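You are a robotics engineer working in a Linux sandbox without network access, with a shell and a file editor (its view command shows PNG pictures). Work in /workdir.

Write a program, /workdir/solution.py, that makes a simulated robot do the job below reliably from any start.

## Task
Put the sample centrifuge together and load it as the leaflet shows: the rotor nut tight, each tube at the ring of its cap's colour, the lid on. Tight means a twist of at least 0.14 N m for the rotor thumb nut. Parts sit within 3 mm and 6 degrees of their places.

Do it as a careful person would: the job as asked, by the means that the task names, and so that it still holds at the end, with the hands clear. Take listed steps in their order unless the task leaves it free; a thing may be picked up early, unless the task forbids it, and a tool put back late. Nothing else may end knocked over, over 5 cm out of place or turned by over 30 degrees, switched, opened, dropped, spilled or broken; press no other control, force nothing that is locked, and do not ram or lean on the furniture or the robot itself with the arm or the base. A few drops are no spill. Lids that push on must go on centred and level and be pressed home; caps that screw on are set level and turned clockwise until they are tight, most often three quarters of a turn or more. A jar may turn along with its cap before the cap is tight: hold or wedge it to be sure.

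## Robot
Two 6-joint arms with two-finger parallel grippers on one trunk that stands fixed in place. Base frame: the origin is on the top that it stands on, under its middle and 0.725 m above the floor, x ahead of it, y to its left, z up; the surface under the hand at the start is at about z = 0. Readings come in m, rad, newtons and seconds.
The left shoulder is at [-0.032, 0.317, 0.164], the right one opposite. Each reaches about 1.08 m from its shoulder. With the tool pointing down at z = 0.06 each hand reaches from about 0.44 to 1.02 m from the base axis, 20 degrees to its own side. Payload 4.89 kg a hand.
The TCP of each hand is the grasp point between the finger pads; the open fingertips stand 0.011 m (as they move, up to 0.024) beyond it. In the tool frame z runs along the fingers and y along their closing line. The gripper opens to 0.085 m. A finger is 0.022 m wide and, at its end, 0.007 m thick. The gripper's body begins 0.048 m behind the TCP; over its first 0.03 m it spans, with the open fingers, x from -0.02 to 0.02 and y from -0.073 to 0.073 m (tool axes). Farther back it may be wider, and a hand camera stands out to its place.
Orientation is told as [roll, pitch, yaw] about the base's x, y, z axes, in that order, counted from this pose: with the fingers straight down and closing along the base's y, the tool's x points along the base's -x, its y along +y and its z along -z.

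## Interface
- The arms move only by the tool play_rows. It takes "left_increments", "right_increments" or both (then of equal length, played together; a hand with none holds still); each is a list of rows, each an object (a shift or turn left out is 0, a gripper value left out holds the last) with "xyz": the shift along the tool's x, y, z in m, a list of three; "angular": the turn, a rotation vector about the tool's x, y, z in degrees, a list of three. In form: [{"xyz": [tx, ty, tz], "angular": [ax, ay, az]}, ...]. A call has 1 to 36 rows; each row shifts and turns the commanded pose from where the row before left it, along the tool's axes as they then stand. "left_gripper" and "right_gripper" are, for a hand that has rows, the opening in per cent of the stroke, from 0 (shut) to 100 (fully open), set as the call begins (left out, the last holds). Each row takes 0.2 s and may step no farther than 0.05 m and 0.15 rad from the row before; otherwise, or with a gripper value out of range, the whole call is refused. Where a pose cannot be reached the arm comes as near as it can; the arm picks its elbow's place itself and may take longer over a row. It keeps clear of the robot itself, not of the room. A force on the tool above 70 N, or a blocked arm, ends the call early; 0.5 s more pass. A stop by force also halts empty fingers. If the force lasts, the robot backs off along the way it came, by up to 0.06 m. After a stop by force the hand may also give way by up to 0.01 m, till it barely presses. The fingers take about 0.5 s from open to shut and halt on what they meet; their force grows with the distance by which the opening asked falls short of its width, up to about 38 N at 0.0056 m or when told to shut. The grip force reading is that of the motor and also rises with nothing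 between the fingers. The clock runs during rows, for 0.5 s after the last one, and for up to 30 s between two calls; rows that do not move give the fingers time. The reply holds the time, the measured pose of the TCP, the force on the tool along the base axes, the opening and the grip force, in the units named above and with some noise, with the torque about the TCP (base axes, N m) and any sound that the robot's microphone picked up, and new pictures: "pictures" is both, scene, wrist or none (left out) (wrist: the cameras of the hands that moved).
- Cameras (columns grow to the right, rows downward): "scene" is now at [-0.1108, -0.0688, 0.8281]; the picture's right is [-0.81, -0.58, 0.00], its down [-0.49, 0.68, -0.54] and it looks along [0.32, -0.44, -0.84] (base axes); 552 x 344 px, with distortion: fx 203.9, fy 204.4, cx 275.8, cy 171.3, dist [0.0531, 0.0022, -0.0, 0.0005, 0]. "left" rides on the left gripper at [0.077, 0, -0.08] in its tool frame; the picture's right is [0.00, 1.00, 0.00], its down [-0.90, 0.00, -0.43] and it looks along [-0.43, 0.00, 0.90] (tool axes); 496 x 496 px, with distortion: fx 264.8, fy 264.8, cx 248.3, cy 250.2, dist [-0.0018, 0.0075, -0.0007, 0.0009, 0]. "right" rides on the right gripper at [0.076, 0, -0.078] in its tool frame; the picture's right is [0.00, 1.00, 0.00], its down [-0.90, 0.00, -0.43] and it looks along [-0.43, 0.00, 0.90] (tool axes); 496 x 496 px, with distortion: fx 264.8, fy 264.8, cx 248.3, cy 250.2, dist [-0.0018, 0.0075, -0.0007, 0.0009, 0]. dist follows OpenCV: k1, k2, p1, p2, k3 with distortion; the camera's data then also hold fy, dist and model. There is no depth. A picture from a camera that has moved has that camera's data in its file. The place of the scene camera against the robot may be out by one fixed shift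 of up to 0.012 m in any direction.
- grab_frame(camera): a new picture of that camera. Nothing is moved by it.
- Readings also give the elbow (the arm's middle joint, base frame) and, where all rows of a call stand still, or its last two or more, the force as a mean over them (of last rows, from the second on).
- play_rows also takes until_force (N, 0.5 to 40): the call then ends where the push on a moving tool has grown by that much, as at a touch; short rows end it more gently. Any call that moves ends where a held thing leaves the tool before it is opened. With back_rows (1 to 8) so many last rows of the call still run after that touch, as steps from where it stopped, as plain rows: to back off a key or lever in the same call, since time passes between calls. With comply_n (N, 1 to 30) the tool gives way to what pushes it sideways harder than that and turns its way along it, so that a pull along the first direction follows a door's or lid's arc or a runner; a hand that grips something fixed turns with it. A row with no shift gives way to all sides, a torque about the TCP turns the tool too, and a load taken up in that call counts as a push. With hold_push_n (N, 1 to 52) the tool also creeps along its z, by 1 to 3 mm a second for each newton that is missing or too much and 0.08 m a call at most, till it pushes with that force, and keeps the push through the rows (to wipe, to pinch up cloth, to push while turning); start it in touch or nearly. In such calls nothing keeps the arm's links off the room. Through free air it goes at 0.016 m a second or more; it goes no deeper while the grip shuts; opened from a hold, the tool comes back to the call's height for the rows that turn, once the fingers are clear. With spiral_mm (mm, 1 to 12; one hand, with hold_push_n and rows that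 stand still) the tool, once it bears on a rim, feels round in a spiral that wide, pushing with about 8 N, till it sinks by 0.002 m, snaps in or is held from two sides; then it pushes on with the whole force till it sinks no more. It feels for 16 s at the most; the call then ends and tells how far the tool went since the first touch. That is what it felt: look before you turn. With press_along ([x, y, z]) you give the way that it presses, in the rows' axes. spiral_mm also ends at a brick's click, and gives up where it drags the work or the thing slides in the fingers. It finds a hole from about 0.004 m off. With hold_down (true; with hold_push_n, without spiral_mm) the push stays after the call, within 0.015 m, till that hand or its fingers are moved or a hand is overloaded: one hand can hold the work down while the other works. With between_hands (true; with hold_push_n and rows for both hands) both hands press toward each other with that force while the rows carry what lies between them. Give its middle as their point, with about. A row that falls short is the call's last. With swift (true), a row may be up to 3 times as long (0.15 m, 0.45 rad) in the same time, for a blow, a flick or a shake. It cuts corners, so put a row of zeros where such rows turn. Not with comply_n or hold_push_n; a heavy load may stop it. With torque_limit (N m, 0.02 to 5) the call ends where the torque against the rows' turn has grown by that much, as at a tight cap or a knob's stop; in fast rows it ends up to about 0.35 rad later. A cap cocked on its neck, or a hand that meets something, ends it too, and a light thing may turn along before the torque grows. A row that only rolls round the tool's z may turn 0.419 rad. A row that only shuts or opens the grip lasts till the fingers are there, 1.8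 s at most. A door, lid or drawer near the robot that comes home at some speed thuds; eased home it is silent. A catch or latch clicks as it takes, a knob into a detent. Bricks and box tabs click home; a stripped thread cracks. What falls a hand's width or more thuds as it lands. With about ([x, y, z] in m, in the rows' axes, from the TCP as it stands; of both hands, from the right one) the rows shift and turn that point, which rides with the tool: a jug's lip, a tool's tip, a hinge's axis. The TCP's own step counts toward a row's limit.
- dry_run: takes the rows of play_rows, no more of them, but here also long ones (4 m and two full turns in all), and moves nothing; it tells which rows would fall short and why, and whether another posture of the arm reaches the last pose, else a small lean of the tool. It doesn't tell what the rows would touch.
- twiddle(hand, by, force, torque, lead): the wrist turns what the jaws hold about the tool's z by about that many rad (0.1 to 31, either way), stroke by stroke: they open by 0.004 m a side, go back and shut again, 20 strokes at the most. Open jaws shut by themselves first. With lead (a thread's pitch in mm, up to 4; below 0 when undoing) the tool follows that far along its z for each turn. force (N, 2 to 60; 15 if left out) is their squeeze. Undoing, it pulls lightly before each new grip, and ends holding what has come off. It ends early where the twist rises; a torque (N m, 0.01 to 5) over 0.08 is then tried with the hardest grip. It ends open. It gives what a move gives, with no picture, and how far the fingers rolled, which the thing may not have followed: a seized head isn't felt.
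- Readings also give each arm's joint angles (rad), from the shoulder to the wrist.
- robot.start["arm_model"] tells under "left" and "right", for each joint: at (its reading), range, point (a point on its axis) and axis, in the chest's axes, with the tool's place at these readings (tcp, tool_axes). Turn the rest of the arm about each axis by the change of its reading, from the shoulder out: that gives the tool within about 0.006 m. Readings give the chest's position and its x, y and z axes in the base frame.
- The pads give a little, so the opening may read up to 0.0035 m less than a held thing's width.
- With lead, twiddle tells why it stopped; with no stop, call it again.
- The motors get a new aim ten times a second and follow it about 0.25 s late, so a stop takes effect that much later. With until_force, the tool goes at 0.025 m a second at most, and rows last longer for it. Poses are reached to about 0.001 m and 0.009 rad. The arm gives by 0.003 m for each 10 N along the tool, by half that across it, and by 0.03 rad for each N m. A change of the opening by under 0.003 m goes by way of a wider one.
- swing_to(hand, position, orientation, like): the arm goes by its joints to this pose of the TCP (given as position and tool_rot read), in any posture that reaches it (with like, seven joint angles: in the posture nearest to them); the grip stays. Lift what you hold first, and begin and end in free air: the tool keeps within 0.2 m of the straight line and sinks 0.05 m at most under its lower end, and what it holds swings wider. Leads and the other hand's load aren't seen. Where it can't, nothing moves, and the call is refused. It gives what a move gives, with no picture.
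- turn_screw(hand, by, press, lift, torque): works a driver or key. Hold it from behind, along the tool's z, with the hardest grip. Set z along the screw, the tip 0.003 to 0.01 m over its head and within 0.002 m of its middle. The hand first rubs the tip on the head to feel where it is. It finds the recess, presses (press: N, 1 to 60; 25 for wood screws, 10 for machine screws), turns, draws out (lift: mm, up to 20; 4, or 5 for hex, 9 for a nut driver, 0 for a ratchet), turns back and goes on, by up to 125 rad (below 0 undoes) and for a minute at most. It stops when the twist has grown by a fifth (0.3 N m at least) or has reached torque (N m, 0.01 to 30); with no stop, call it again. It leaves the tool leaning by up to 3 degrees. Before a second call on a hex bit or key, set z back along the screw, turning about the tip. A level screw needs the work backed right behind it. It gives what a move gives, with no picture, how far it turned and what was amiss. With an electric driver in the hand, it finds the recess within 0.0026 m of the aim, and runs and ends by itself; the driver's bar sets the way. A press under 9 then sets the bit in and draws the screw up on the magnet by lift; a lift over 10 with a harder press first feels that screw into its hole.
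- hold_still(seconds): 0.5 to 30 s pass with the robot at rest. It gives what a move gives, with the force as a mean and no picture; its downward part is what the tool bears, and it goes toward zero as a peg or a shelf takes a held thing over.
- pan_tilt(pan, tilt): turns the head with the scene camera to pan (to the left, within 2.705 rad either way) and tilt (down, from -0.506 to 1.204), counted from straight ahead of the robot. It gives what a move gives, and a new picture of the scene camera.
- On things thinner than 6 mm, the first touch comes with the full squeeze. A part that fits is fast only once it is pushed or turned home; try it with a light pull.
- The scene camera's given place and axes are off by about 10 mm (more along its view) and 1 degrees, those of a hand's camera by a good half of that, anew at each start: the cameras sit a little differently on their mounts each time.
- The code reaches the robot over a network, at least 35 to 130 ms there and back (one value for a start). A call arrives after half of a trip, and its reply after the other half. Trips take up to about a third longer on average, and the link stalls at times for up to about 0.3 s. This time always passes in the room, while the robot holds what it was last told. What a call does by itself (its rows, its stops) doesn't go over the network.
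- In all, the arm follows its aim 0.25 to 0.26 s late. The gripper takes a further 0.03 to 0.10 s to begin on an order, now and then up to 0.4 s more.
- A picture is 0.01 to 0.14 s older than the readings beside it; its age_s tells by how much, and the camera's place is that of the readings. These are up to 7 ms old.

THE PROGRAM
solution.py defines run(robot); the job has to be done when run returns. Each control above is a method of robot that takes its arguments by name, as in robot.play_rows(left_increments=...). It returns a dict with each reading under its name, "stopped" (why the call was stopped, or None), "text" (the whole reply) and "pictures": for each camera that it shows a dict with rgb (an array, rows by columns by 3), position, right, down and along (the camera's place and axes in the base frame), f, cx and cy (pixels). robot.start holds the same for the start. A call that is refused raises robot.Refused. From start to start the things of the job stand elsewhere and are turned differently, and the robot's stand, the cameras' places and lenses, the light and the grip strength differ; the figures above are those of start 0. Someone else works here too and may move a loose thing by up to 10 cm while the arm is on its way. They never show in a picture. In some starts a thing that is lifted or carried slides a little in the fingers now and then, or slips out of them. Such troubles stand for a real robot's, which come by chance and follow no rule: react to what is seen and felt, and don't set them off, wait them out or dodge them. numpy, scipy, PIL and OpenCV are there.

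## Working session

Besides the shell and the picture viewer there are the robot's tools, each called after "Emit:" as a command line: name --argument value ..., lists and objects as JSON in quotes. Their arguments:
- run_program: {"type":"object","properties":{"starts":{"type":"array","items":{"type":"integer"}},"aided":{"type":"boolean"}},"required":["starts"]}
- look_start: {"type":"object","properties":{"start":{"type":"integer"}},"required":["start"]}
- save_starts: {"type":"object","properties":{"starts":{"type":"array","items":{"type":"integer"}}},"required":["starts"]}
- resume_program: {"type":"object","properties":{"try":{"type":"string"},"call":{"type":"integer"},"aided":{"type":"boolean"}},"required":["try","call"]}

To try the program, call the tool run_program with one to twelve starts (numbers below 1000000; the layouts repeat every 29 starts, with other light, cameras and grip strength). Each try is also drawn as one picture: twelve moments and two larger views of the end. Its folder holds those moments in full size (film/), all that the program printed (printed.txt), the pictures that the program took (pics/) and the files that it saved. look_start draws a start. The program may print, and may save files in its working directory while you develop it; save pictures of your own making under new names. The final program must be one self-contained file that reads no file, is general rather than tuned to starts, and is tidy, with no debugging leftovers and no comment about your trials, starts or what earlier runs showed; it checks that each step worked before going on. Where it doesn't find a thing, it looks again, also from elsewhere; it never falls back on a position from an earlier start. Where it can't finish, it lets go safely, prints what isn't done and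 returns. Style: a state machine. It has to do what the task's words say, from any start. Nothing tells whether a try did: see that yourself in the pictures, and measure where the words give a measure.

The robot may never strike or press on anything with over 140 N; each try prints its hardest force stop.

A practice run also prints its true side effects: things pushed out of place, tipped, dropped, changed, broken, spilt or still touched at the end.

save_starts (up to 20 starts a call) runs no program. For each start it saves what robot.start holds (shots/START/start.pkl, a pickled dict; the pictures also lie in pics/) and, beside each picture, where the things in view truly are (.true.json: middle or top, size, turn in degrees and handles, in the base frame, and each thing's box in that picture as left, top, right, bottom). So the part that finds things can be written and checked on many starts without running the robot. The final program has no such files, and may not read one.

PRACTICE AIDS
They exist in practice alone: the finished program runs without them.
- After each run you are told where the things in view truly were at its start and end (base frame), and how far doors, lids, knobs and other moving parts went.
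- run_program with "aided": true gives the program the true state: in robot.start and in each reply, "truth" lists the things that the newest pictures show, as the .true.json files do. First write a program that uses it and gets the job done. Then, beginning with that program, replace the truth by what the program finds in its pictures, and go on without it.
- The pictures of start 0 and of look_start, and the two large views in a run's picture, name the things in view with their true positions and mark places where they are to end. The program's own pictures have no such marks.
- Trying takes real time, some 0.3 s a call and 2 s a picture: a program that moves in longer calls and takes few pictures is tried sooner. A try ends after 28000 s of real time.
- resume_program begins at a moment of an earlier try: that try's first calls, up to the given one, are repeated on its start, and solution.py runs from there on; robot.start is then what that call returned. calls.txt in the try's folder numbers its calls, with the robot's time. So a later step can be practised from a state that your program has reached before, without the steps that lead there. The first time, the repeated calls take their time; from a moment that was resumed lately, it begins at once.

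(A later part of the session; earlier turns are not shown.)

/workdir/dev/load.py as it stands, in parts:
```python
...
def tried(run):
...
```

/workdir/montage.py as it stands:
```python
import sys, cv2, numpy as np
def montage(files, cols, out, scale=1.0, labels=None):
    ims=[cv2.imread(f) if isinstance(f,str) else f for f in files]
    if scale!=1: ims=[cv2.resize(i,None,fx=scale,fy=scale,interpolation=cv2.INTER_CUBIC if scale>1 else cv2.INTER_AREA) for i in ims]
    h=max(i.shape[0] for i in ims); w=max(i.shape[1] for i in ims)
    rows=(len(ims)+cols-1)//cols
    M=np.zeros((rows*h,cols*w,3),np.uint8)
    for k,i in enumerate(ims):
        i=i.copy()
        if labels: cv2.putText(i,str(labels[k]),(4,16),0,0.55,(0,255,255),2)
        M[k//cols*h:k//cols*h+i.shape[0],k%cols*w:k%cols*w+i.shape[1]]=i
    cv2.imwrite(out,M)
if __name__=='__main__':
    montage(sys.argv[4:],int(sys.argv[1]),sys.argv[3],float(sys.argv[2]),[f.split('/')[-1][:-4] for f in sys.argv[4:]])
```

```bash
cd /workdir/runs; grep -n '70 N\|above' 026_start88/log.txt | cut -c1-330; awk '/CHOOSE \[tube 1\]/{f=1} f' 026_start88/log.txt | grep -v '^RECOVER\|^CHOOSE\|^APPROACH' | cut -c1-175 | head -95; cd ../dev; python3 - <<'EOF'
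from load import *
print([(v.m['n'],v.m['state'][:3]) for v in tried('026_start88') if v.m['n']>215])
EOF
```

```text
101:    #90 r 4 {'right_gripper': 0.0} p[ 0.2772 -0.239   0.0227] r[0.002 0.002 0.265] w0.0372 F[-0.7, -0.2, -0.2] e[-0.5  0.6 -2.8] stops so far: 1, the hardest at 70 N | stopped in row 1 (right hand): the force on the tool passed its limit at 70 N (the readings are from after the stop); the commanded pose is now the measured o
102:    #91 r 3 {'right_gripper': 60.588235294117645} p[ 0.2772 -0.239   0.0226] r[0.002 0.002 0.265] w0.051 F[0.2, 0.4, 0.0] e[ 0.   0.  -0.1] stops so far: 1, the hardest at 70 N
103:    #92 r 3  p[ 0.2799 -0.2404  0.0958] r[0.002 0.    0.265] w0.051 F[0.0, -0.6, -0.3] e[-1.2  0.5  0.3] stops so far: 1, the hardest at 70 N
106:    #93 r 9  p[ 0.2798 -0.24    0.2135] r[0.002 0.002 0.265] w0.051 F[-0.7, -1.2, -0.2] e[-0.1  0.4  0. ] stops so far: 1, the hardest at 70 N
110:    #95 r 10 {'right_gripper': 60.588235294117645} p[ 0.2802 -0.242   0.0968] r[-0.001 -0.005 -0.522] w0.051 F[1.2, 0.4, -0.2] e[-0.9 -1.1  1.3] stops so far: 1, the hardest at 70 N
113:    #96 r 16 {'until_force': 5} p[ 0.2821 -0.2379  0.025 ] r[-0.001 -0.003 -0.522] w0.051 F[0.4, 0.0, -0.6] e[ 1.  -0.4 -0.5] stops so far: 1, the hardest at 70 N
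114:    #97 r 4 {'right_gripper': 0.0} p[ 0.282  -0.2379  0.025 ] r[-0.001 -0.003 -0.522] w0.0314 F[-0.8, 0.0, 0.7] e[ 0.9 -0.4 -0.5] stops so far: 1, the hardest at 70 N
115:    #98 r 6  p[ 0.2805 -0.237   0.0952] r[-0.001 -0.003 -0.522] w0.0314 F[0.4, -0.2, 0.3] e[ 0.1  1.4 -0.3] stops so far: 1, the hardest at 70 N
117:    #100 r 13  p[ 0.3339 -0.4422  0.2175] r[-0.001 -0.003 -0.522] w0.0314 F[-0.4, -0.1, 0.7] e[ 2.3 -1.3  2.5] stops so far: 1, the hardest at 70 N
120:    #101 r 5 {'until_force': 6} p[ 0.3316 -0.4392  0.1966] r[-0.002 -0.021 -0.522] w0.0314 F[-0.3, -0.1, -1.7] e[0.7 1.1 0.8] stops so far: 1, the hardest at 70 N
121:    #102 r 2 {'until_force': 6} p[ 0.3312 -0.4399  0.1926] r[-0.002 -0.021 -0.522] w0.0314 F[-0.1, 0.1, -0.2] e[1.  1.2 0.8] stops so far: 1, the hardest at 70 N
122:    #103 r 2 {'until_force': 6} p[ 0.3304 -0.4404  0.188 ] r[-0.002 -0.021 -0.522] w0.0314 F[-0.9, 0.0, -0.6] e[0.5 0.9 0.2] stops so far: 1, the hardest at 70 N
123:    #104 r 2 {'until_force': 6} p[ 0.3308 -0.4405  0.1836] r[-0.002 -0.021 -0.522] w0.0314 F[0.0, -0.2, -0.7] e[ 0.6  0.6 -0.2] stops so far: 1, the hardest at 70 N
124:    #105 r 11 {'until_force': 7} p[ 0.3302 -0.4402  0.1543] r[-0.002 -0.021 -0.522] w0.0303 F[0.5, -0.9, 0.2] e[-0.   0.9  0.5] stops so far: 1, the hardest at 70 N
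125:    #106 r 3 {'right_gripper': 51.17647058823528} p[ 0.3302 -0.4401  0.1543] r[-0.002 -0.021 -0.522] w0.0434 F[-0.2, -0.1, -0.6] e[-0.   1.   0.5] stops so far: 1, the hardest at 70 N
126:    #107 r 6  p[ 0.3296 -0.4395  0.2287] r[-0.002 -0.021 -0.522] w0.0434 F[0.2, -0.5, 0.2] e[-0.6  0.6 -0.6] stops so far: 1, the hardest at 70 N
128:    #108 r 2 {'right_gripper': 99.99999999999999} p[ 0.3296 -0.4396  0.2285] r[-0.002 -0.021 -0.522] w0.0852 F[0.0, 0.2, 0.8] e[-0.6  0.5 -0.8] stops so far: 1, the hardest at 70 N
133:    #110 l 4  p[0.268  0.059  0.3582] r[ 0.    -0.009 -1.047] w0.052 F[0.3, -0.8, 0.0] e[-2.   2.7 -1.8] stops so far: 1, the hardest at 70 N
134:    #112 r 19 {'right_gripper': 61.17647058823529} p[ 0.2828 -0.084   0.0974] r[-0.002  0.     1.051] w0.0523 F[-0.2, -0.2, -0.3] e[-0.7  0.9  0.9] stops so far: 1, the hardest at 70 N
137:    #113 r 16 {'until_force': 5} p[ 0.2843 -0.0861  0.0257] r[-0.002  0.     1.051] w0.0523 F[0.0, -0.4, -0.4] e[-0.1  0.1 -0.8] stops so far: 1, the hardest at 70 N
138:    #114 r 4 {'right_gripper': 0.0} p[ 0.2843 -0.0861  0.0256] r[-0.002  0.     1.051] w0.032 F[0.3, 0.1, -0.1] e[-0.1  0.1 -0.9] stops so far: 1, the hardest at 70 N
139:    #115 r 6  p[ 0.285  -0.0844  0.0958] r[-0.002  0.     1.049] w0.032 F[-0.9, 0.0, -0.5] e[ 1.2  1.1 -0.7] stops so far: 1, the hardest at 70 N
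141:    #117 r 20  p[ 0.331  -0.4393  0.2163] r[ 0.002 -0.005 -0.518] w0.032 F[-0.8, 0.6, -0.7] e[1.1 1.  0.7] stops so far: 1, the hardest at 70 N
144:    #118 r 6 {'until_force': 6} p[ 0.3303 -0.4387  0.1958] r[ 0.003 -0.03  -0.518] w0.032 F[0.2, -0.6, -1.2] e[1.2 0.7 0.2] stops so far: 1, the hardest at 70 N
145:    #119 r 2 {'until_force': 6} p[ 0.3288 -0.4391  0.1922] r[ 0.003 -0.028 -0.518] w0.032 F[-0.1, -0.7, -0.1] e[0.9 0.9 0.6] stops so far: 1, the hardest at 70 N
146:    #120 r 9 {'until_force': 7} p[ 0.3288 -0.4391  0.1708] r[ 0.    -0.03  -0.518] w0.031 F[2.2, -1.3, -2.3] e[0.9 0.9 0.2] stops so far: 1, the hardest at 70 N | stopped in row 9 (right hand): the force on the tool changed by as much as was asked; the commanded pose now lies on the row's line, as far along as the tool got
147:    #121 r 3 {'right_gripper': 51.76470588235293} p[ 0.3288 -0.4391  0.1708] r[ 0.    -0.03  -0.518] w0.0448 F[0.7, -0.9, 0.1] e[0. 0. 0.] stops so far: 1, the hardest at 70 N
148:    #122 r 6  p[ 0.3285 -0.4396  0.2467] r[ 0.    -0.03  -0.518] w0.0448 F[1.1, 0.3, -0.2] e[-0.3 -0.5  0.9] stops so far: 1, the hardest at 70 N
150:    #123 r 2 {'right_gripper': 99.99999999999999} p[ 0.3285 -0.4396  0.2465] r[ 0.    -0.03  -0.518] w0.0846 F[0.1, 0.5, -0.3] e[-0.3 -0.5  0.7] stops so far: 1, the hardest at 70 N
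153:    #125 r 3 {'right_gripper': 61.17647058823529} p[ 0.3301 -0.4404  0.2397] r[ 0.     0.002 -0.527] w0.0521 F[0.2, -0.4, -0.7] e[-0.1  0.1  0.7] stops so far: 1, the hardest at 70 N
154:    #126 r 8 {'until_force': 6} p[ 0.3294 -0.4404  0.2074] r[ 0.     0.002 -0.527] w0.0521 F[0.0, 0.0, 0.1] e[-0.7 -0.1  1.4] stops so far: 1, the hardest at 70 N
155:    #127 r 2 {'until_force': 6} p[ 0.331  -0.4399  0.2028] r[ 0.     0.002 -0.527] w0.0521 F[-0.5, 0.4, -0.5] e[0.4 0.4 0.8] stops so far: 1, the hardest at 70 N
156:    #128 r 2 {'until_force': 6} p[ 0.33   -0.4409  0.1995] r[ 0.     0.002 -0.527] w0.0521 F[-0.2, 0.7, 0.2] e[ 0.1 -0.2  1.5] stops so far: 1, the hardest at 70 N
157:    #129 r 2 {'until_force': 6} p[ 0.3299 -0.4406  0.1948] r[ 0.     0.002 -0.527] w0.0521 F[0.0, 0.7, -0.1] e[-0.  -0.4  0.8] stops so far: 1, the hardest at 70 N
158:    #130 r 5 {'until_force': 6} p[ 0.3305 -0.4399  0.1693] r[ 0.     0.002 -0.527] w0.0521 F[-0.5, -0.2, 0.0] e[0.6 0.3 0.3] stops so far: 1, the hardest at 70 N
159:    #131 r 0 {'hand': 'right', 'by': 25, 'force': 15, 'torque': 0.3, 'lead': 1.25} p[ 0.3302 -0.4394  0.1655] r[0.012 0.007 2.962] w0.0462 F[-0.2, 0.0, 0.1] e[ 0.3  0.8 -3.5] stops so far: 1, the hardest at 70 N | fingers rolled: 18.5 | strokes: 7
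160:    #132 r 1 {'until_force': 6} p[ 0.3304 -0.4398  0.1688] r[0.002 0.002 2.963] w0.0462 F[-0.2, -0.4, -0.8] e[ 0.2 -0.4 -0.2] stops so far: 1, the hardest at 70 N
161:    #133 r 0 {'hand': 'right', 'by': 25, 'force': 15, 'torque': 0.3, 'lead': 1.25} p[ 0.3304 -0.4399  0.1668] r[0.003 0.007 3.126] w0.0456 F[0.2, 0.4, 0.8] e[ 0.2 -0.5 -2.2] stops so far: 1, the hardest at 70 N | fingers rolled: 15.533 | strokes: 6
162:    #134 r 1 {'until_force': 6} p[ 0.3307 -0.4397  0.1687] r[0.    0.    3.126] w0.0456 F[0.0, -0.1, 0.4] e[ 0.3  0.2 -0.3] stops so far: 1, the hardest at 70 N
163:    #135 r 0 {'hand': 'right', 'by': 25, 'force': 15, 'torque': 0.3, 'lead': 1.25} p[ 0.3302 -0.4395  0.1685] r[-0.012  0.01  -0.468] w0.046 F[0.5, 0.4, 0.2] e[-0.2  0.4 -0.5] stops so far: 1, the hardest at 70 N | fingers rolled: 3.211 | strokes: 5 | stopped: the twist at the wrist rose to the torque asked for
164:    #136 r 5  p[ 0.3307 -0.4396  0.2381] r[-0.003  0.01  -0.468] w0.046 F[1.1, 0.1, -0.3] e[ 0.5 -0.1 -0.4] stops so far: 1, the hardest at 70 N
166:    #137 r 2 {'right_gripper': 99.99999999999999} p[ 0.3308 -0.4396  0.238 ] r[-0.003  0.01  -0.468] w0.0851 F[0.5, 0.0, 0.0] e[ 0.6 -0.1 -0.5] stops so far: 1, the hardest at 70 N
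171:    #139 r 16 {'right_gripper': 56.47058823529411} p[ 0.4659 -0.6928  0.1416] r[-0.002  0.169 -0.789] w0.0478 F[-0.2, -0.3, 0.0] e[-0.9 -3.7 -0.7] stops so far: 1, the hardest at 70 N
174:    #140 r 16 {'until_force': 5} p[ 0.4683 -0.6883  0.0724] r[-0.002  0.169 -0.789] w0.0478 F[0.5, 0.8, 0.4] e[-0.1 -1.1  0.1] stops so far: 1, the hardest at 70 N
175:    #141 r 4 {'right_gripper': 0.0} p[ 0.4683 -0.6883  0.0725] r[-0.002  0.171 -0.789] w0.0267 F[-0.2, 0.4, 0.6] e[-0.1 -1.1  0.2] stops so far: 1, the hardest at 70 N
176:    #142 r 6  p[ 0.4683 -0.689   0.1425] r[-0.002  0.171 -0.789] w0.0267 F[-0.1, 0.2, -0.9] e[0.6 1.2 0.2] stops so far: 1, the hardest at 70 N
178:    #144 r 17  p[ 0.2846 -0.4395  0.2626] r[ 0.001  0.171 -0.37 ] w0.0266 F[0.1, -0.3, -0.2] e[-0.4  0.2  0.1] stops so far: 1, the hardest at 70 N
181:    #145 r 14 {'until_force': 6} p[ 0.2845 -0.4388  0.1994] r[-0.002  0.148 -0.372] w0.0266 F[0.2, 0.1, -1.2] e[1.  0.5 0.5] stops so far: 1, the hardest at 70 N
182:    #146 r 2 {'until_force': 6} p[ 0.2837 -0.4389  0.1954] r[-0.002  0.148 -0.37 ] w0.0266 F[0.2, 0.2, -1.2] e[1.1 0.6 0.5] stops so far: 1, the hardest at 70 N
183:    #147 r 21 {'until_force': 7} p[ 0.2826 -0.4382  0.1393] r[-0.002  0.148 -0.37 ] w0.0266 F[-0.4, 0.0, -0.6] e[0.  1.3 1.9] stops so far: 1, the hardest at 70 N
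184:    #148 r 3 {'right_gripper': 47.05882352941176} p[ 0.2826 -0.4383  0.1393] r[-0.002  0.148 -0.371] w0.0404 F[-0.3, 0.2, -0.1] e[0.  1.2 1.9] stops so far: 1, the hardest at 70 N
185:    #149 r 6  p[ 0.2823 -0.4373  0.2165] r[-0.002  0.148 -0.371] w0.0404 F[-1.3, 0.4, -0.9] e[-0.3  1.   2.2] stops so far: 1, the hardest at 70 N
187:    #150 r 2 {'right_gripper': 99.99999999999999} p[ 0.2819 -0.4373  0.2166] r[-0.002  0.148 -0.37 ] w0.085 F[0.0, 0.0, 0.4] e[-0.7  1.   2.3] stops so far: 1, the hardest at 70 N
192:    #152 r 19 {'right_gripper': 56.47058823529411} p[ 0.3586 -0.849   0.1447] r[ 0.    -0.002 -1.309] w0.0486 F[0.2, -0.1, 0.4] e[-1.2  1.2  2.2] stops so far: 1, the hardest at 70 N
195:    #153 r 16 {'until_force': 5} p[ 0.3602 -0.8515  0.0742] r[ 0.    -0.002 -1.309] w0.0486 F[-0.3, 0.2, 0.4] e[ 0.  -0.   1.7] stops so far: 1, the hardest at 70 N
196:    #154 r 4 {'right_gripper': 0.0} p[ 0.3602 -0.8516  0.0745] r[-0.002 -0.002 -1.309] w0.0282 F[-0.8, 0.0, 0.7] e[ 0.  -0.1  2. ] stops so far: 1, the hardest at 70 N
197:    #155 r 6  p[ 0.3596 -0.8496  0.144 ] r[-0.002 -0.002 -1.309] w0.0282 F[-1.5, 0.8, -0.1] e[0.3 0.9 1.5] stops so far: 1, the hardest at 70 N
199:    #157 r 20  p[ 0.3799 -0.4412  0.2642] r[-0.003  0.    -0.028] w0.0282 F[-0.4, -0.2, -0.3] e[ 1.9  0.2 -0.3] stops so far: 1, the hardest at 70 N
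202:    #158 r 14 {'until_force': 6} p[ 0.3765 -0.4415  0.203 ] r[-0.003  0.    -0.028] w0.0282 F[0.0, -0.4, -0.6] e[-0.8 -0.6  1. ] stops so far: 1, the hardest at 70 N
203:    #159 r 2 {'until_force': 6} p[ 0.3782 -0.4407  0.1993] r[-0.003 -0.002 -0.028] w0.0282 F[1.8, -0.2, -0.8] e[ 0.3 -0.4  1.3] stops so far: 1, the hardest at 70 N
204:    #160 r 2 {'until_force': 6} p[ 0.3772 -0.4413  0.1954] r[-0.003  0.    -0.028] w0.0282 F[-0.2, 1.1, 1.5] e[ 0.1 -1.   1.4] stops so far: 1, the hardest at 70 N
205:    #161 r 2 {'until_force': 6} p[ 0.3767 -0.4408  0.1918] r[-0.003  0.    -0.028] w0.0282 F[-0.3, 0.0, -0.3] e[-0.5 -0.9  1.8] stops so far: 1, the hardest at 70 N
206:    #162 r 20 {'until_force': 7} p[ 0.3771 -0.4399  0.1368] r[-0.003 -0.002 -0.028] w0.0282 F[1.3, -1.3, -1.1] e[-0.6 -0.1  0.8] stops so far: 1, the hardest at 70 N
207:    #163 r 3 {'right_gripper': 47.05882352941176} p[ 0.3771 -0.4399  0.1368] r[-0.003 -0.002 -0.019] w0.0395 F[-1.0, 0.3, -0.1] e[-0.6 -0.1  0.8] stops so far: 1, the hardest at 70 N
208:    #164 r 6  p[ 0.3758 -0.4395  0.2139] r[-0.005 -0.002 -0.019] w0.0395 F[0.5, 0.0, 0.1] e[-1.3  0.4  2.1] stops so far: 1, the hardest at 70 N
210:    #165 r 2 {'right_gripper': 99.99999999999999} p[ 0.3758 -0.4395  0.2136] r[-0.003 -0.002 -0.019] w0.0851 F[0.1, 0.0, 0.5] e[-1.3  0.4  1.8] stops so far: 1, the hardest at 70 N
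215:    #167 r 11 {'right_gripper': 56.47058823529411} p[ 0.484  -0.5827  0.1433] r[-0.005  0.002 -0.787] w0.0484 F[0.7, 0.5, 0.3] e[-0.6 -0.4  0.8] stops so far: 1, the hardest at 70 N
218:    #168 r 16 {'until_force': 5} p[ 0.4847 -0.5844  0.0738] r[-0.005  0.002 -0.787] w0.0484 F[-0.4, -0.2, -0.3] e[-0.9 -2.   1.3] stops so far: 1, the hardest at 70 N
219:    #169 r 4 {'right_gripper': 0.0} p[ 0.4849 -0.5845  0.0741] r[-0.005  0.002 -0.787] w0.0276 F[0.5, 0.5, 0.2] e[-0.7 -2.1  1.6] stops so far: 1, the hardest at 70 N
220:    #170 r 6  p[ 0.4836 -0.5835  0.1426] r[-0.005  0.002 -0.787] w0.0276 F[0.3, -0.1, -0.4] e[-1.6 -0.8  0.1] stops so far: 1, the hardest at 70 N
222:    #172 r 30  p[ 0.3048 -0.4008  0.2644] r[0.005 0.005 2.096] w0.0276 F[0.3, -0.7, 0.0] e[-1.  -2.2  0.3] stops so far: 1, the hardest at 70 N
225:    #173 r 14 {'until_force': 6} p[ 0.3063 -0.4011  0.2028] r[0.005 0.005 2.096] w0.0276 F[-0.2, 0.5, -0.7] e[-0.3 -1.6  1.1] stops so far: 1, the hardest at 70 N
226:    #174 r 2 {'until_force': 6} p[ 0.3062 -0.3996  0.1979] r[0.005 0.005 2.096] w0.0276 F[-0.3, -0.7, -0.7] e[-0.8 -1.7  0.2] stops so far: 1, the hardest at 70 N
227:    #175 r 2 {'until_force': 6} p[ 0.3069 -0.3989  0.1937] r[0.005 0.005 2.096] w0.0276 F[-0.2, 0.1, -0.6] e[-0.6 -1.4 -0. ] stops so far: 1, the hardest at 70 N
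228:    #176 r 21 {'until_force': 7} p[ 0.3068 -0.3999  0.1801] r[0.005 0.005 2.096] w0.0276 F[0.5, -0.9, 1.3] e[-0.7 -2.4 44.1] stops so far: 1, the hardest at 70 N | stopped in row 7 (right hand): the force on the tool changed by as much as was asked; the commanded pose now lies on the row's line, as far along as the tool got
229:    #177 r 5 {'spiral_mm': 3, 'hold_push_n': 9} p[ 0.3055 -0.4004  0.1344] r[-0.002  0.002  2.095] w0.027 F[-0.4, 0.3, 1.4] e[ -1.3  -0.5 -45.7] the right tool went since the first touch: [-0.0013, -0.0003, -0.0457] | stops so far: 1, the hardest at 70 N | stopped in row 5 (right hand): it sank and bears again, or is held fr
230:    #178 r 2 {'until_force': 7} p[ 0.3055 -0.4003  0.1356] r[-0.002  0.002  2.095] w0.027 F[0.4, 0.8, -0.9] e[ 0.   0.1 -0.4] stops so far: 1, the hardest at 70 N
231:    #179 r 3 {'right_gripper': 47.05882352941176} p[ 0.3055 -0.4003  0.1355] r[-0.002  0.002  2.095] w0.0407 F[-0.7, -0.7, 0.2] e[ 0.   0.1 -0.5] stops so far: 1, the hardest at 70 N
232:    #180 r 5  p[ 0.3045 -0.3999  0.209 ] r[-0.002  0.002  2.095] w0.0407 F[-0.7, -0.1, 0.3] e[-1.   0.4 -1.5] stops so far: 1, the hardest at 70 N
234:    #181 r 2 {'right_gripper': 99.99999999999999} p[ 0.3046 -0.3997  0.2089] r[-0.002  0.002  2.095] w0.0851 F[-0.1, 0.4, 0.5] e[-0.9  0.6 -1.6] stops so far: 1, the hardest at 70 N
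239:    #183 r 30 {'right_gripper': 56.47058823529411} p[ 0.4865 -0.7999  0.1431] r[-0.002  0.005 -0.787] w0.0484 F[-0.3, -0.2, 0.6] e[ 0.7 -0.   0.6] stops so far: 1, the hardest at 70 N
242:    #184 r 16 {'until_force': 5} p[ 0.4846 -0.8017  0.0721] r[-0.002  0.005 -0.787] w0.0484 F[0.3, 0.0, 0.3] e[-0.8 -0.4 -0.4] stops so far: 1, the hardest at 70 N
243:    #185 r 4 {'right_gripper': 0.0} p[ 0.4847 -0.8017  0.0723] r[ 0.     0.005 -0.787] w0.0281 F[-0.6, -0.1, 0.9] e[-0.7 -0.4 -0.2] stops so far: 1, the hardest at 70 N
244:    #186 r 6  p[ 0.4841 -0.8008  0.1421] r[ 0.     0.005 -0.787] w0.0281 F[-0.2, -0.2, -1.0] e[-1.9  0.5 -0.4] stops so far: 1, the hardest at 70 N
< truncated lines 86-193 >
... r 12 {'right_gripper': 99.99999999999999} p[ 0.2057 -0.515   0.1453] r[ 0.     0.447 -0.004] w0.0851 F[-0.1, 0.9, 0.5] e[ 0.  -0.3  0.5] stops so far: 1, the hardest at 70 N
450:    #333 r 12 {'right_gripper': 99.99999999999999} p[ 0.1886 -0.5461  0.1148] r[ 0.     0.449 -1.044] w0.0851 F[-0.9, 0.0, -0.1] e[ 0.5 -1.  -0. ] stops so far: 1, the hardest at 70 N
454:    #335 r 12 {'right_gripper': 99.99999999999999} p[ 0.2058 -0.515   0.1453] r[-0.002  0.449 -0.003] w0.0851 F[-0.5, 0.8, -0.6] e[ 0.1 -0.5  0.5] stops so far: 1, the hardest at 70 N
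455:    #337 r 12 {'right_gripper': 99.99999999999999} p[ 0.189  -0.5448  0.116 ] r[ 0.     0.445 -1.049] w0.0851 F[-0.9, -0.3, -0.7] e[0.9 0.1 1.2] stops so far: 1, the hardest at 70 N
459:    #339 r 12 {'right_gripper': 99.99999999999999} p[ 0.2063 -0.5146  0.1451] r[0.    0.443 0.   ] w0.0851 F[-0.3, -0.3, -0.3] e[0.7 0.3 0.3] stops so far: 1, the hardest at 70 N
460:    #341 r 12 {'right_gripper': 99.99999999999999} p[ 0.1888 -0.5462  0.1152] r[ 0.     0.447 -1.047] w0.0851 F[0.0, 0.0, -0.2] e[ 0.8 -0.9  0.4] stops so far: 1, the hardest at 70 N
464:    #343 r 12 {'right_gripper': 99.99999999999999} p[ 0.2063 -0.5142  0.1453] r[0.    0.445 0.   ] w0.0851 F[-0.2, -0.9, 0.6] e[0.2 0.2 0.5] stops so far: 1, the hardest at 70 N
465:    #345 r 12 {'right_gripper': 99.99999999999999} p[ 0.1889 -0.5456  0.1153] r[-0.002  0.448 -1.047] w0.0851 F[-0.6, -0.3, -0.9] e[ 0.4 -0.7  0.5] stops so far: 1, the hardest at 70 N
469:    #347 r 12 {'right_gripper': 99.99999999999999} p[ 0.2062 -0.5148  0.1458] r[-0.002  0.447 -0.005] w0.0851 F[-0.1, 0.4, -0.2] e[ 0.4 -0.2  1. ] stops so far: 1, the hardest at 70 N
470:    #349 r 12 {'right_gripper': 99.99999999999999} p[ 0.1884 -0.5452  0.1146] r[ 0.004  0.442 -1.045] w0.0851 F[0.8, -0.3, 0.3] e[ 0.2 -0.1 -0.2] stops so far: 1, the hardest at 70 N
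474:    #351 r 12 {'right_gripper': 99.99999999999999} p[ 0.2059 -0.5152  0.1447] r[ 0.002  0.442 -0.002] w0.0851 F[0.0, 0.2, 0.2] e[-0.  -0.4 -0.1] stops so far: 1, the hardest at 70 N
475:    #353 r 12 {'right_gripper': 99.99999999999999} p[ 0.1884 -0.5456  0.1152] r[ 0.002  0.445 -1.047] w0.0851 F[-0.5, -0.2, -0.2] e[ 0.1 -0.4  0.4] stops so far: 1, the hardest at 70 N
479:    #355 r 12 {'right_gripper': 99.99999999999999} p[ 0.2061 -0.5142  0.1452] r[ 0.     0.443 -0.003] w0.0851 F[-0.2, 0.1, -0.2] e[0.4 0.5 0.4] stops so far: 1, the hardest at 70 N
480:    #357 r 12 {'right_gripper': 99.99999999999999} p[ 0.1882 -0.5452  0.1158] r[-0.001  0.447 -1.051] w0.0851 F[-0.4, -0.4, 0.0] e[ 0.1 -0.1  1. ] stops so far: 1, the hardest at 70 N
484:    #359 r 12 {'right_gripper': 99.99999999999999} p[ 0.2062 -0.5154  0.1443] r[0.    0.445 0.002] w0.0851 F[-1.0, -0.2, -0.4] e[ 0.4 -0.5 -0.5] stops so far: 1, the hardest at 70 N
485:    #361 r 12 {'right_gripper': 99.99999999999999} p[ 0.1889 -0.5469  0.1148] r[ 0.     0.449 -1.047] w0.0851 F[-0.3, 0.9, -0.2] e[ 0.7 -1.5 -0. ] stops so far: 1, the hardest at 70 N
489:    #363 r 9  p[ 0.2724 -0.6319  0.3593] r[ 0.002  0.004 -0.787] w0.0851 F[-0.5, -0.5, 0.4] e[ 0.3  0.2 -0.7] stops so far: 1, the hardest at 70 N
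  plan 2.91 right [ 0.3363 -0.7834] red -1.57 0.17 True
    #224 r 27 {'right_gripper': 47.52941176470589} p[ 0.3362 -0.7865  0.1769] r[ 0.003  0.173 -1.566] w0.0406 F[-0.2, 0.2, -0.2] e[-0.1 -1.2 -2.4] stops so far: 1, the hardest
  spot ([0.3358, -0.784, 0.006], [-0.5, -0.6, 0.0], np.float64(0.57))
GRIP [tube 1] #224 t=780 cpu=139
    #225 r 16 {'until_force': 5} p[ 0.3365 -0.7854  0.1073] r[ 0.003  0.173 -1.566] w0.0406 F[-0.2, 0.9, -0.5] e[ 0.7 -0.4 -2. ] stops so far: 1, the hardest at 70 N
    #226 r 4 {'right_gripper': 0.0} p[ 0.3365 -0.7854  0.1075] r[ 0.003  0.173 -1.566] w0.0199 F[-1.3, -1.2, 1.1] e[ 0.7 -0.4 -1.8] stops so far: 1, the hardest at 70 N
    #227 r 9  p[ 0.336  -0.7864  0.2231] r[ 0.003  0.175 -1.566] w0.0199 F[-0.9, -0.4, 0.0] e[ 0.2 -0.5 -1.2] stops so far: 1, the hardest at 70 N
CARRY [tube 1] #227 t=788 cpu=139
    #229 r 19  p[ 0.2836 -0.4452  0.2897] r[ 0.009  0.166 -0.275] w0.0199 F[0.0, -0.6, 0.4] e[-0.9 -1.8 -1.8] stops so far: 1, the hardest at 70 N
  in_hand tube d [  9.4   0.4 -10.6] turn [ 0.001 -0.405  0.   ] match 1.00
FIT [tube 1] #229 t=793 cpu=140
    #230 r 15 {'until_force': 6} p[ 0.2896 -0.4454  0.2212] r[ 0.003  0.574 -0.278] w0.0199 F[0.4, -0.5, -0.3] e[ 0.1 -0.3 -1.5] stops so far: 1, the hardest at 70 N
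    #231 r 2 {'until_force': 6} p[ 0.2889 -0.4462  0.2175] r[ 0.003  0.574 -0.278] w0.0199 F[0.1, -0.6, -0.5] e[-0.2 -1.2 -1.2] stops so far: 1, the hardest at 70 N
    #232 r 2 {'until_force': 6} p[ 0.2898 -0.4454  0.2131] r[ 0.004  0.573 -0.277] w0.0199 F[-0.1, 0.8, 0.0] e[ 0.5 -1.2 -1.6] stops so far: 1, the hardest at 70 N
    #233 r 2 {'until_force': 6} p[ 0.2886 -0.4449  0.2091] r[ 0.004  0.574 -0.278] w0.0199 F[-0.7, 0.9, -0.5] e[-0.1 -0.8 -1.6] stops so far: 1, the hardest at 70 N
    #234 r 23 {'until_force': 7} p[ 0.2892 -0.4451  0.1967] r[ 0.004  0.574 -0.278] w0.0199 F[0.3, -0.6, 0.3] e[ 0.1 -0.7 49.5] stops so far: 1, the hardest at 70 N | stopped 
    #235 r 5 {'spiral_mm': 3, 'hold_push_n': 9} p[ 0.2763 -0.4426  0.1485] r[-0.012  0.724 -0.271] w0.0199 F[-3.7, 1.2, 4.1] e[-12.9   2.5 -48.2] the right tool went since the
    #236 r 2 {'until_force': 7} p[ 0.2762 -0.4426  0.1468] r[ 0.003  0.722 -0.269] w0.0199 F[-4.1, -0.9, 3.4] e[-0.1  0.  -0.4] stops so far: 1, the hardest at 70 N
    #237 r 3 {'right_gripper': 38.11764705882352} p[ 0.2762 -0.4427  0.1468] r[ 0.003  0.722 -0.27 ] w0.0324 F[-0.4, 0.4, 0.0] e[-0.1 -0.1 -0.4] stops so far: 1, the hardest a
    #238 r 5  p[ 0.2758 -0.4425  0.2211] r[ 0.     0.712 -0.272] w0.0324 F[0.3, 0.3, -0.2] e[-0.4  0.2 -0.7] stops so far: 1, the hardest at 70 N
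CHECK [tube 1] #238 t=817 cpu=140
    #239 r 2 {'right_gripper': 99.99999999999999} p[ 0.2757 -0.4426  0.2209] r[ 0.     0.714 -0.272] w0.0851 F[-1.2, 0.4, 0.0] e[-0.5  0.1 -0.9] stops so far: 1, the hardest a
  home False tube d [-0.3  0.   0. ] z 0.062 match 0.50 shown 1.00
  TROUBLE the tube does not show in its place
CHECK [tube 1] #239 t=819 cpu=141
    #241 r 20 {'right_gripper': 99.99999999999999} p[ 0.279  -0.4186  0.2306] r[-0.012  0.302  1.735] w0.0851 F[1.2, 0.2, -0.8] e[ 0.2 -0.5 -0.4] stops so far: 1, the hardest 
    #243 r 35 {'right_gripper': 99.99999999999999} p[ 0.2868 -0.4681  0.2325] r[ 0.009  0.301 -1.391] w0.0851 F[0.5, 0.3, 0.2] e[-0.8  0.1  1.5] stops so far: 1, the hardest a
  home False tube d [ 0.2 -0.3  0. ] z 0.062 match 0.25 shown 1.00
  TROUBLE the tube does not show in its place
CHECK [tube 1] #243 t=832 cpu=142
    #245 r 35 {'right_gripper': 99.99999999999999} p[ 0.2783 -0.4179  0.2294] r[-0.009  0.297  1.742] w0.0851 F[-0.3, -0.5, 0.1] e[-0.5  0.3 -1.6] stops so far: 1, the hardest
    #247 r 35 {'right_gripper': 99.99999999999999} p[ 0.2889 -0.4683  0.2291] r[ 0.007  0.298 -1.395] w0.0851 F[-0.2, -0.3, 0.4] e[ 1.3 -0.1 -1.9] stops so far: 1, the hardest
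  home False tube d [0. 0. 0.] z 0.062 match 0.22 shown 1.00
  TROUBLE the tube does not show in its place
SEARCH [tube 1] #247 t=849 cpu=143
    #249 r 36 {'right_gripper': 99.99999999999999} p[ 0.2169 -0.4009  0.2868] r[-0.002  0.253  1.573] w0.0851 F[0.0, 0.0, -0.9] e[-3.1 -0.9 -3.2] stops so far: 1, the hardest 
    #251 r 16 {'right_gripper': 99.99999999999999} p[ 0.4198 -0.4003  0.2886] r[0.002 0.248 0.002] w0.0851 F[-0.1, 0.1, -0.5] e[-0.2 -0.3 -1.4] stops so far: 1, the hardest at
    #253 r 13 {'right_gripper': 99.99999999999999} p[ 0.2195 -0.1993  0.2881] r[-0.002  0.248  0.78 ] w0.0851 F[-0.4, -0.9, 0.6] e[-0.5  0.7 -1.9] stops so far: 1, the hardest
  cands [(0.3558, -0.7043, np.False_, 1.23), (0.2046, -0.3842, 1.7, 1.03)]
  plan 2.92 right [ 0.3558 -0.7043] red -1.83 0.17 True
    #255 r 26 {'right_gripper': 47.52941176470589} p[ 0.3542 -0.707   0.1773] r[ 0.003  0.173 -1.836] w0.0408 F[-0.3, 0.0, 1.1] e[-1.1 -0.9 -2. ] stops so far: 1, the hardest 
  spot ([0.3564, -0.7045, 0.006], [0.6, -0.2, 0.0], np.float64(0.53))
GRIP [tube 1] #255 t=894 cpu=169
    #256 r 16 {'until_force': 5} p[ 0.3567 -0.7051  0.1086] r[ 0.003  0.173 -1.834] w0.0408 F[-0.9, 0.7, -0.4] e[-0.1  0.6 -0.7] stops so far: 1, the hardest at 70 N
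    #257 r 4 {'right_gripper': 0.0} p[ 0.3567 -0.7051  0.1087] r[ 0.003  0.173 -1.834] w0.0205 F[-0.4, -0.2, 0.7] e[-0.1  0.6 -0.6] stops so far: 1, the hardest at 70 N
    #258 r 9  p[ 0.3548 -0.7056  0.2227] r[ 0.003  0.173 -1.834] w0.0205 F[0.5, -0.4, 0.0] e[-1.1  0.8 -1.6] stops so far: 1, the hardest at 70 N
CARRY [tube 1] #258 t=903 cpu=169
    #260 r 21  p[ 0.2827 -0.4433  0.292 ] r[ 0.     0.171 -0.281] w0.0205 F[-0.1, -0.4, 0.4] e[-1.1 -0.2 -0.7] stops so far: 1, the hardest at 70 N
  in_hand tube d [  9.5   0.3 -10.9] turn [ 0.    -0.404  0.   ] match 1.00
FIT [tube 1] #260 t=908 cpu=170
    #261 r 15 {'until_force': 6} p[ 0.288  -0.4441  0.2224] r[ 0.009  0.572 -0.272] w0.0205 F[-0.1, 0.1, -0.1] e[-1.1  0.7 -1.4] stops so far: 1, the hardest at 70 N
    #262 r 2 {'until_force': 6} p[ 0.2889 -0.4448  0.2183] r[ 0.009  0.572 -0.274] w0.0205 F[-0.2, 0.2, 0.2] e[-0.6  1.  -1.5] stops so far: 1, the hardest at 70 N
    #263 r 2 {'until_force': 6} p[ 0.2881 -0.4456  0.2145] r[ 0.009  0.572 -0.274] w0.0205 F[-0.5, -0.4, -0.5] e[-1.   0.6 -1.3] stops so far: 1, the hardest at 70 N
    #264 r 2 {'until_force': 6} p[ 0.2884 -0.4456  0.2108] r[ 0.009  0.572 -0.274] w0.0205 F[-0.3, 0.3, 0.3] e[-1.   0.4 -1. ] stops so far: 1, the hardest at 70 N
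    #265 r 23 {'until_force': 7} p[ 0.2901 -0.4464  0.1976] r[ 0.009  0.572 -0.274] w0.0205 F[0.2, 0.8, 0.5] e[ 0.7 -0.4 49.3] stops so far: 1, the hardest at 70 N | stopped i
    #266 r 5 {'spiral_mm': 3, 'hold_push_n': 9} p[ 0.2909 -0.4452  0.1959] r[-0.002  0.574 -0.262] w0.0201 F[2.5, -2.7, 6.8] e[ 0.8  1.2 -1.7] the right tool went since the fi
    #267 r 17 {'until_force': 7} p[ 0.2906 -0.4451  0.1962] r[ 0.002  0.578 -0.262] w0.0201 F[1.2, -0.4, 2.2] e[-0.3  0.1 47.9] stops so far: 1, the hardest at 70 N | stopped 
  TROUBLE the tube stays 47 mm above its seat
    #268 r 7  p[ 0.2887 -0.4437  0.282 ] r[ 0.002  0.577 -0.253] w0.0201 F[-0.9, -0.6, 0.1] e[-1.9  1.4 -0.5] stops so far: 1, the hardest at 70 N
CARRY [tube 1] #268 t=937 cpu=170
    #270 r 9  p[ 0.2874 -0.4399  0.2775] r[0.    0.575 0.422] w0.0201 F[0.0, 0.4, -0.7] e[-1.6  0.3  0.2] stops so far: 1, the hardest at 70 N
  in_hand tube d [-0.2  0.2 -1.1] turn [ 0.    -0.002  0.   ] match 0.85
FIT [tube 1] #270 t=939 cpu=170
    #271 r 12 {'until_force': 6} p[ 0.287  -0.4401  0.222 ] r[0.    0.572 0.432] w0.0201 F[-0.3, 0.0, 0.1] e[-1.4  0.4 -1. ] stops so far: 1, the hardest at 70 N
    #272 r 2 {'until_force': 6} p[ 0.2878 -0.4403  0.2175] r[0.    0.572 0.432] w0.0201 F[0.5, -0.9, 0.5] e[-1.2  0.7 -1.5] stops so far: 1, the hardest at 70 N
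    #273 r 2 {'until_force': 6} p[ 0.2876 -0.4403  0.2145] r[0.    0.572 0.432] w0.0201 F[0.5, -0.2, 0.1] e[-1.4  1.1 -0.5] stops so far: 1, the hardest at 70 N
    #274 r 2 {'until_force': 6} p[ 0.2879 -0.4405  0.2099] r[0.    0.572 0.432] w0.0201 F[0.4, 0.5, -0.3] e[-1.3  1.2 -1.1] stops so far: 1, the hardest at 70 N
    #275 r 23 {'until_force': 7} p[ 0.2887 -0.4407  0.1971] r[0.    0.572 0.432] w0.0201 F[0.2, 0.2, 1.2] e[-0.5  1.  49.6] stops so far: 1, the hardest at 70 N | stopped in r
    #276 r 5 {'spiral_mm': 3, 'hold_push_n': 9} p[ 0.2732 -0.4433  0.1486] r[0.01  0.724 0.428] w0.0201 F[-2.7, -1.4, 5.2] e[-15.5  -2.6 -48.5] the right tool went since the f
    #277 r 2 {'until_force': 7} p[ 0.2739 -0.443   0.1471] r[0.004 0.724 0.429] w0.0201 F[-4.2, 0.9, 4.7] e[ 0.7  0.3 -0.4] stops so far: 1, the hardest at 70 N
    #278 r 3 {'right_gripper': 38.11764705882352} p[ 0.2739 -0.4431  0.1471] r[0.004 0.724 0.429] w0.0325 F[-0.6, 0.2, 0.4] e[ 0.7  0.2 -0.4] stops so far: 1, the hardest at 7
    #279 r 5  p[ 0.2746 -0.4423  0.2207] r[-0.005  0.718  0.424] w0.0325 F[0.3, 1.1, 0.6] e[ 0.7  0.8 -1.4] stops so far: 1, the hardest at 70 N
CHECK [tube 1] #279 t=963 cpu=170
    #281 r 14 {'right_gripper': 99.99999999999999} p[ 0.2783 -0.4176  0.2293] r[-0.01   0.298  1.742] w0.0851 F[-0.7, -0.4, 0.0] e[-0.  -0.1 -1.7] stops so far: 1, the hardest
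    #283 r 35 {'right_gripper': 99.99999999999999} p[ 0.2865 -0.4671  0.2277] r[ 0.009  0.3   -1.393] w0.0851 F[-0.2, -0.1, 0.3] e[-0.7  0.5 -3.3] stops so far: 1, the hardest
  home False tube d [ 0.1 -0.5  0. ] z 0.062 match 0.24 shown 1.00
  TROUBLE the tube does not show in its place
CHECK [tube 1] #283 t=975 cpu=172
    #285 r 35 {'right_gripper': 99.99999999999999} p[ 0.2773 -0.4173  0.2298] r[-0.012  0.3    1.742] w0.0851 F[0.3, -0.3, 0.3] e[-1.3  0.6 -1.2] stops so far: 1, the hardest 
    #287 r 35 {'right_gripper': 99.99999999999999} p[ 0.2869 -0.467   0.2292] r[ 0.007  0.3   -1.394] w0.0851 F[0.3, -0.5, 0.0] e[-0.5  1.  -1.8] stops so far: 1, the hardest 
  home False tube d [-1.   0.3  0. ] z 0.062 match 0.41 shown 1.00
  TROUBLE the tube does not show in its place
CHECK [tube 1] #287 t=992 cpu=173
    #289 r 35 {'right_gripper': 99.99999999999999} p[ 0.2775 -0.4162  0.2298] r[-0.007  0.302  1.74 ] w0.0851 F[0.0, -0.2, 0.0] e[-1.2  1.5 -1.2] stops so far: 1, the hardest 
    #291 r 35 {'right_gripper': 99.99999999999999} p[ 0.2878 -0.4674  0.2289] r[ 0.005  0.296 -1.395] w0.0851 F[-0.5, -0.3, -0.7] e[ 0.3  0.4 -2.1] stops so far: 1, the hardes
  home False tube d [0.4 0.1 0. ] z 0.062 match 0.20 shown 1.00
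  TROUBLE the tube does not show in its place
SEARCH [tube 1] #291 t=1009 cpu=175
    #293 r 36 {'right_gripper': 99.99999999999999} p[ 0.2216 -0.4008  0.289 ] r[-0.01   0.249  1.568] w0.0851 F[-0.3, 0.2, -0.1] e[ 1.6 -0.8 -1. ] stops so far: 1, the hardest
    #295 r 12 {'right_gripper': 99.99999999999999} p[ 0.318  -0.5983  0.2896] r[-0.005  0.246  0.787] w0.0851 F[0.1, -0.4, 0.0] e[-2.   1.7 -0.4] stops so far: 1, the hardest 
  cands [(0.2046, -0.3842, 1.7, 1.03), (0.1991, -0.484, -2.33, 1.3)]
  plan 16.48 right [ 0.2046 -0.3842] red 1.7 0.76 True
    #297 r 27 {'right_gripper': 35.76470588235294} p[ 0.2002 -0.3366  0.0936] r[-0.007  0.763  1.691] w0.0303 F[0.3, -0.4, -0.2] e[ 1.6 -0.  -3. ] stops so far: 1, the hardest
  spot ([0.2094, -0.4336, 0.0078], [-1.4, 0.2, 0.0], np.float64(0.81))
GRIP [tube 1] #297 t=1044 cpu=197
[(222, 'che'), (224, 'app'), (229, 'car'), (239, 'che'), (241, 'che'), (243, 'che'), (245, 'che'), (247, 'che'), (249, 'sea'), (251, 'sea'), (253, 'sea'), (255, 'app'), (260, 'car'), (270, 'car'), (281, 'che'), (283, 'che'), (285, 'che'), (287, 'che'), (289, 'che'), (291, 'che'), (293, 'sea'), (295, 'sea'), (297, 'app'), (303, 'car'), (311, 'che'), (313, 'che'), (315, 'ins'), (317, 'ins'), (319, 'ins'), (321, 'ins'), (323, 'ins'), (325, 'ins'), (327, 'ins'), (329, 'ins'), (331, 'ins'), (333, 'ins'), (335, 'ins'), (337, 'ins'), (339, 'ins'), (341, 'ins'), (343, 'ins'), (345, 'ins'), (347, 'ins'), (349, 'ins'), (351, 'ins'), (353, 'ins'), (355, 'ins'), (357, 'ins'), (359, 'ins'), (361, 'ins')]
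```

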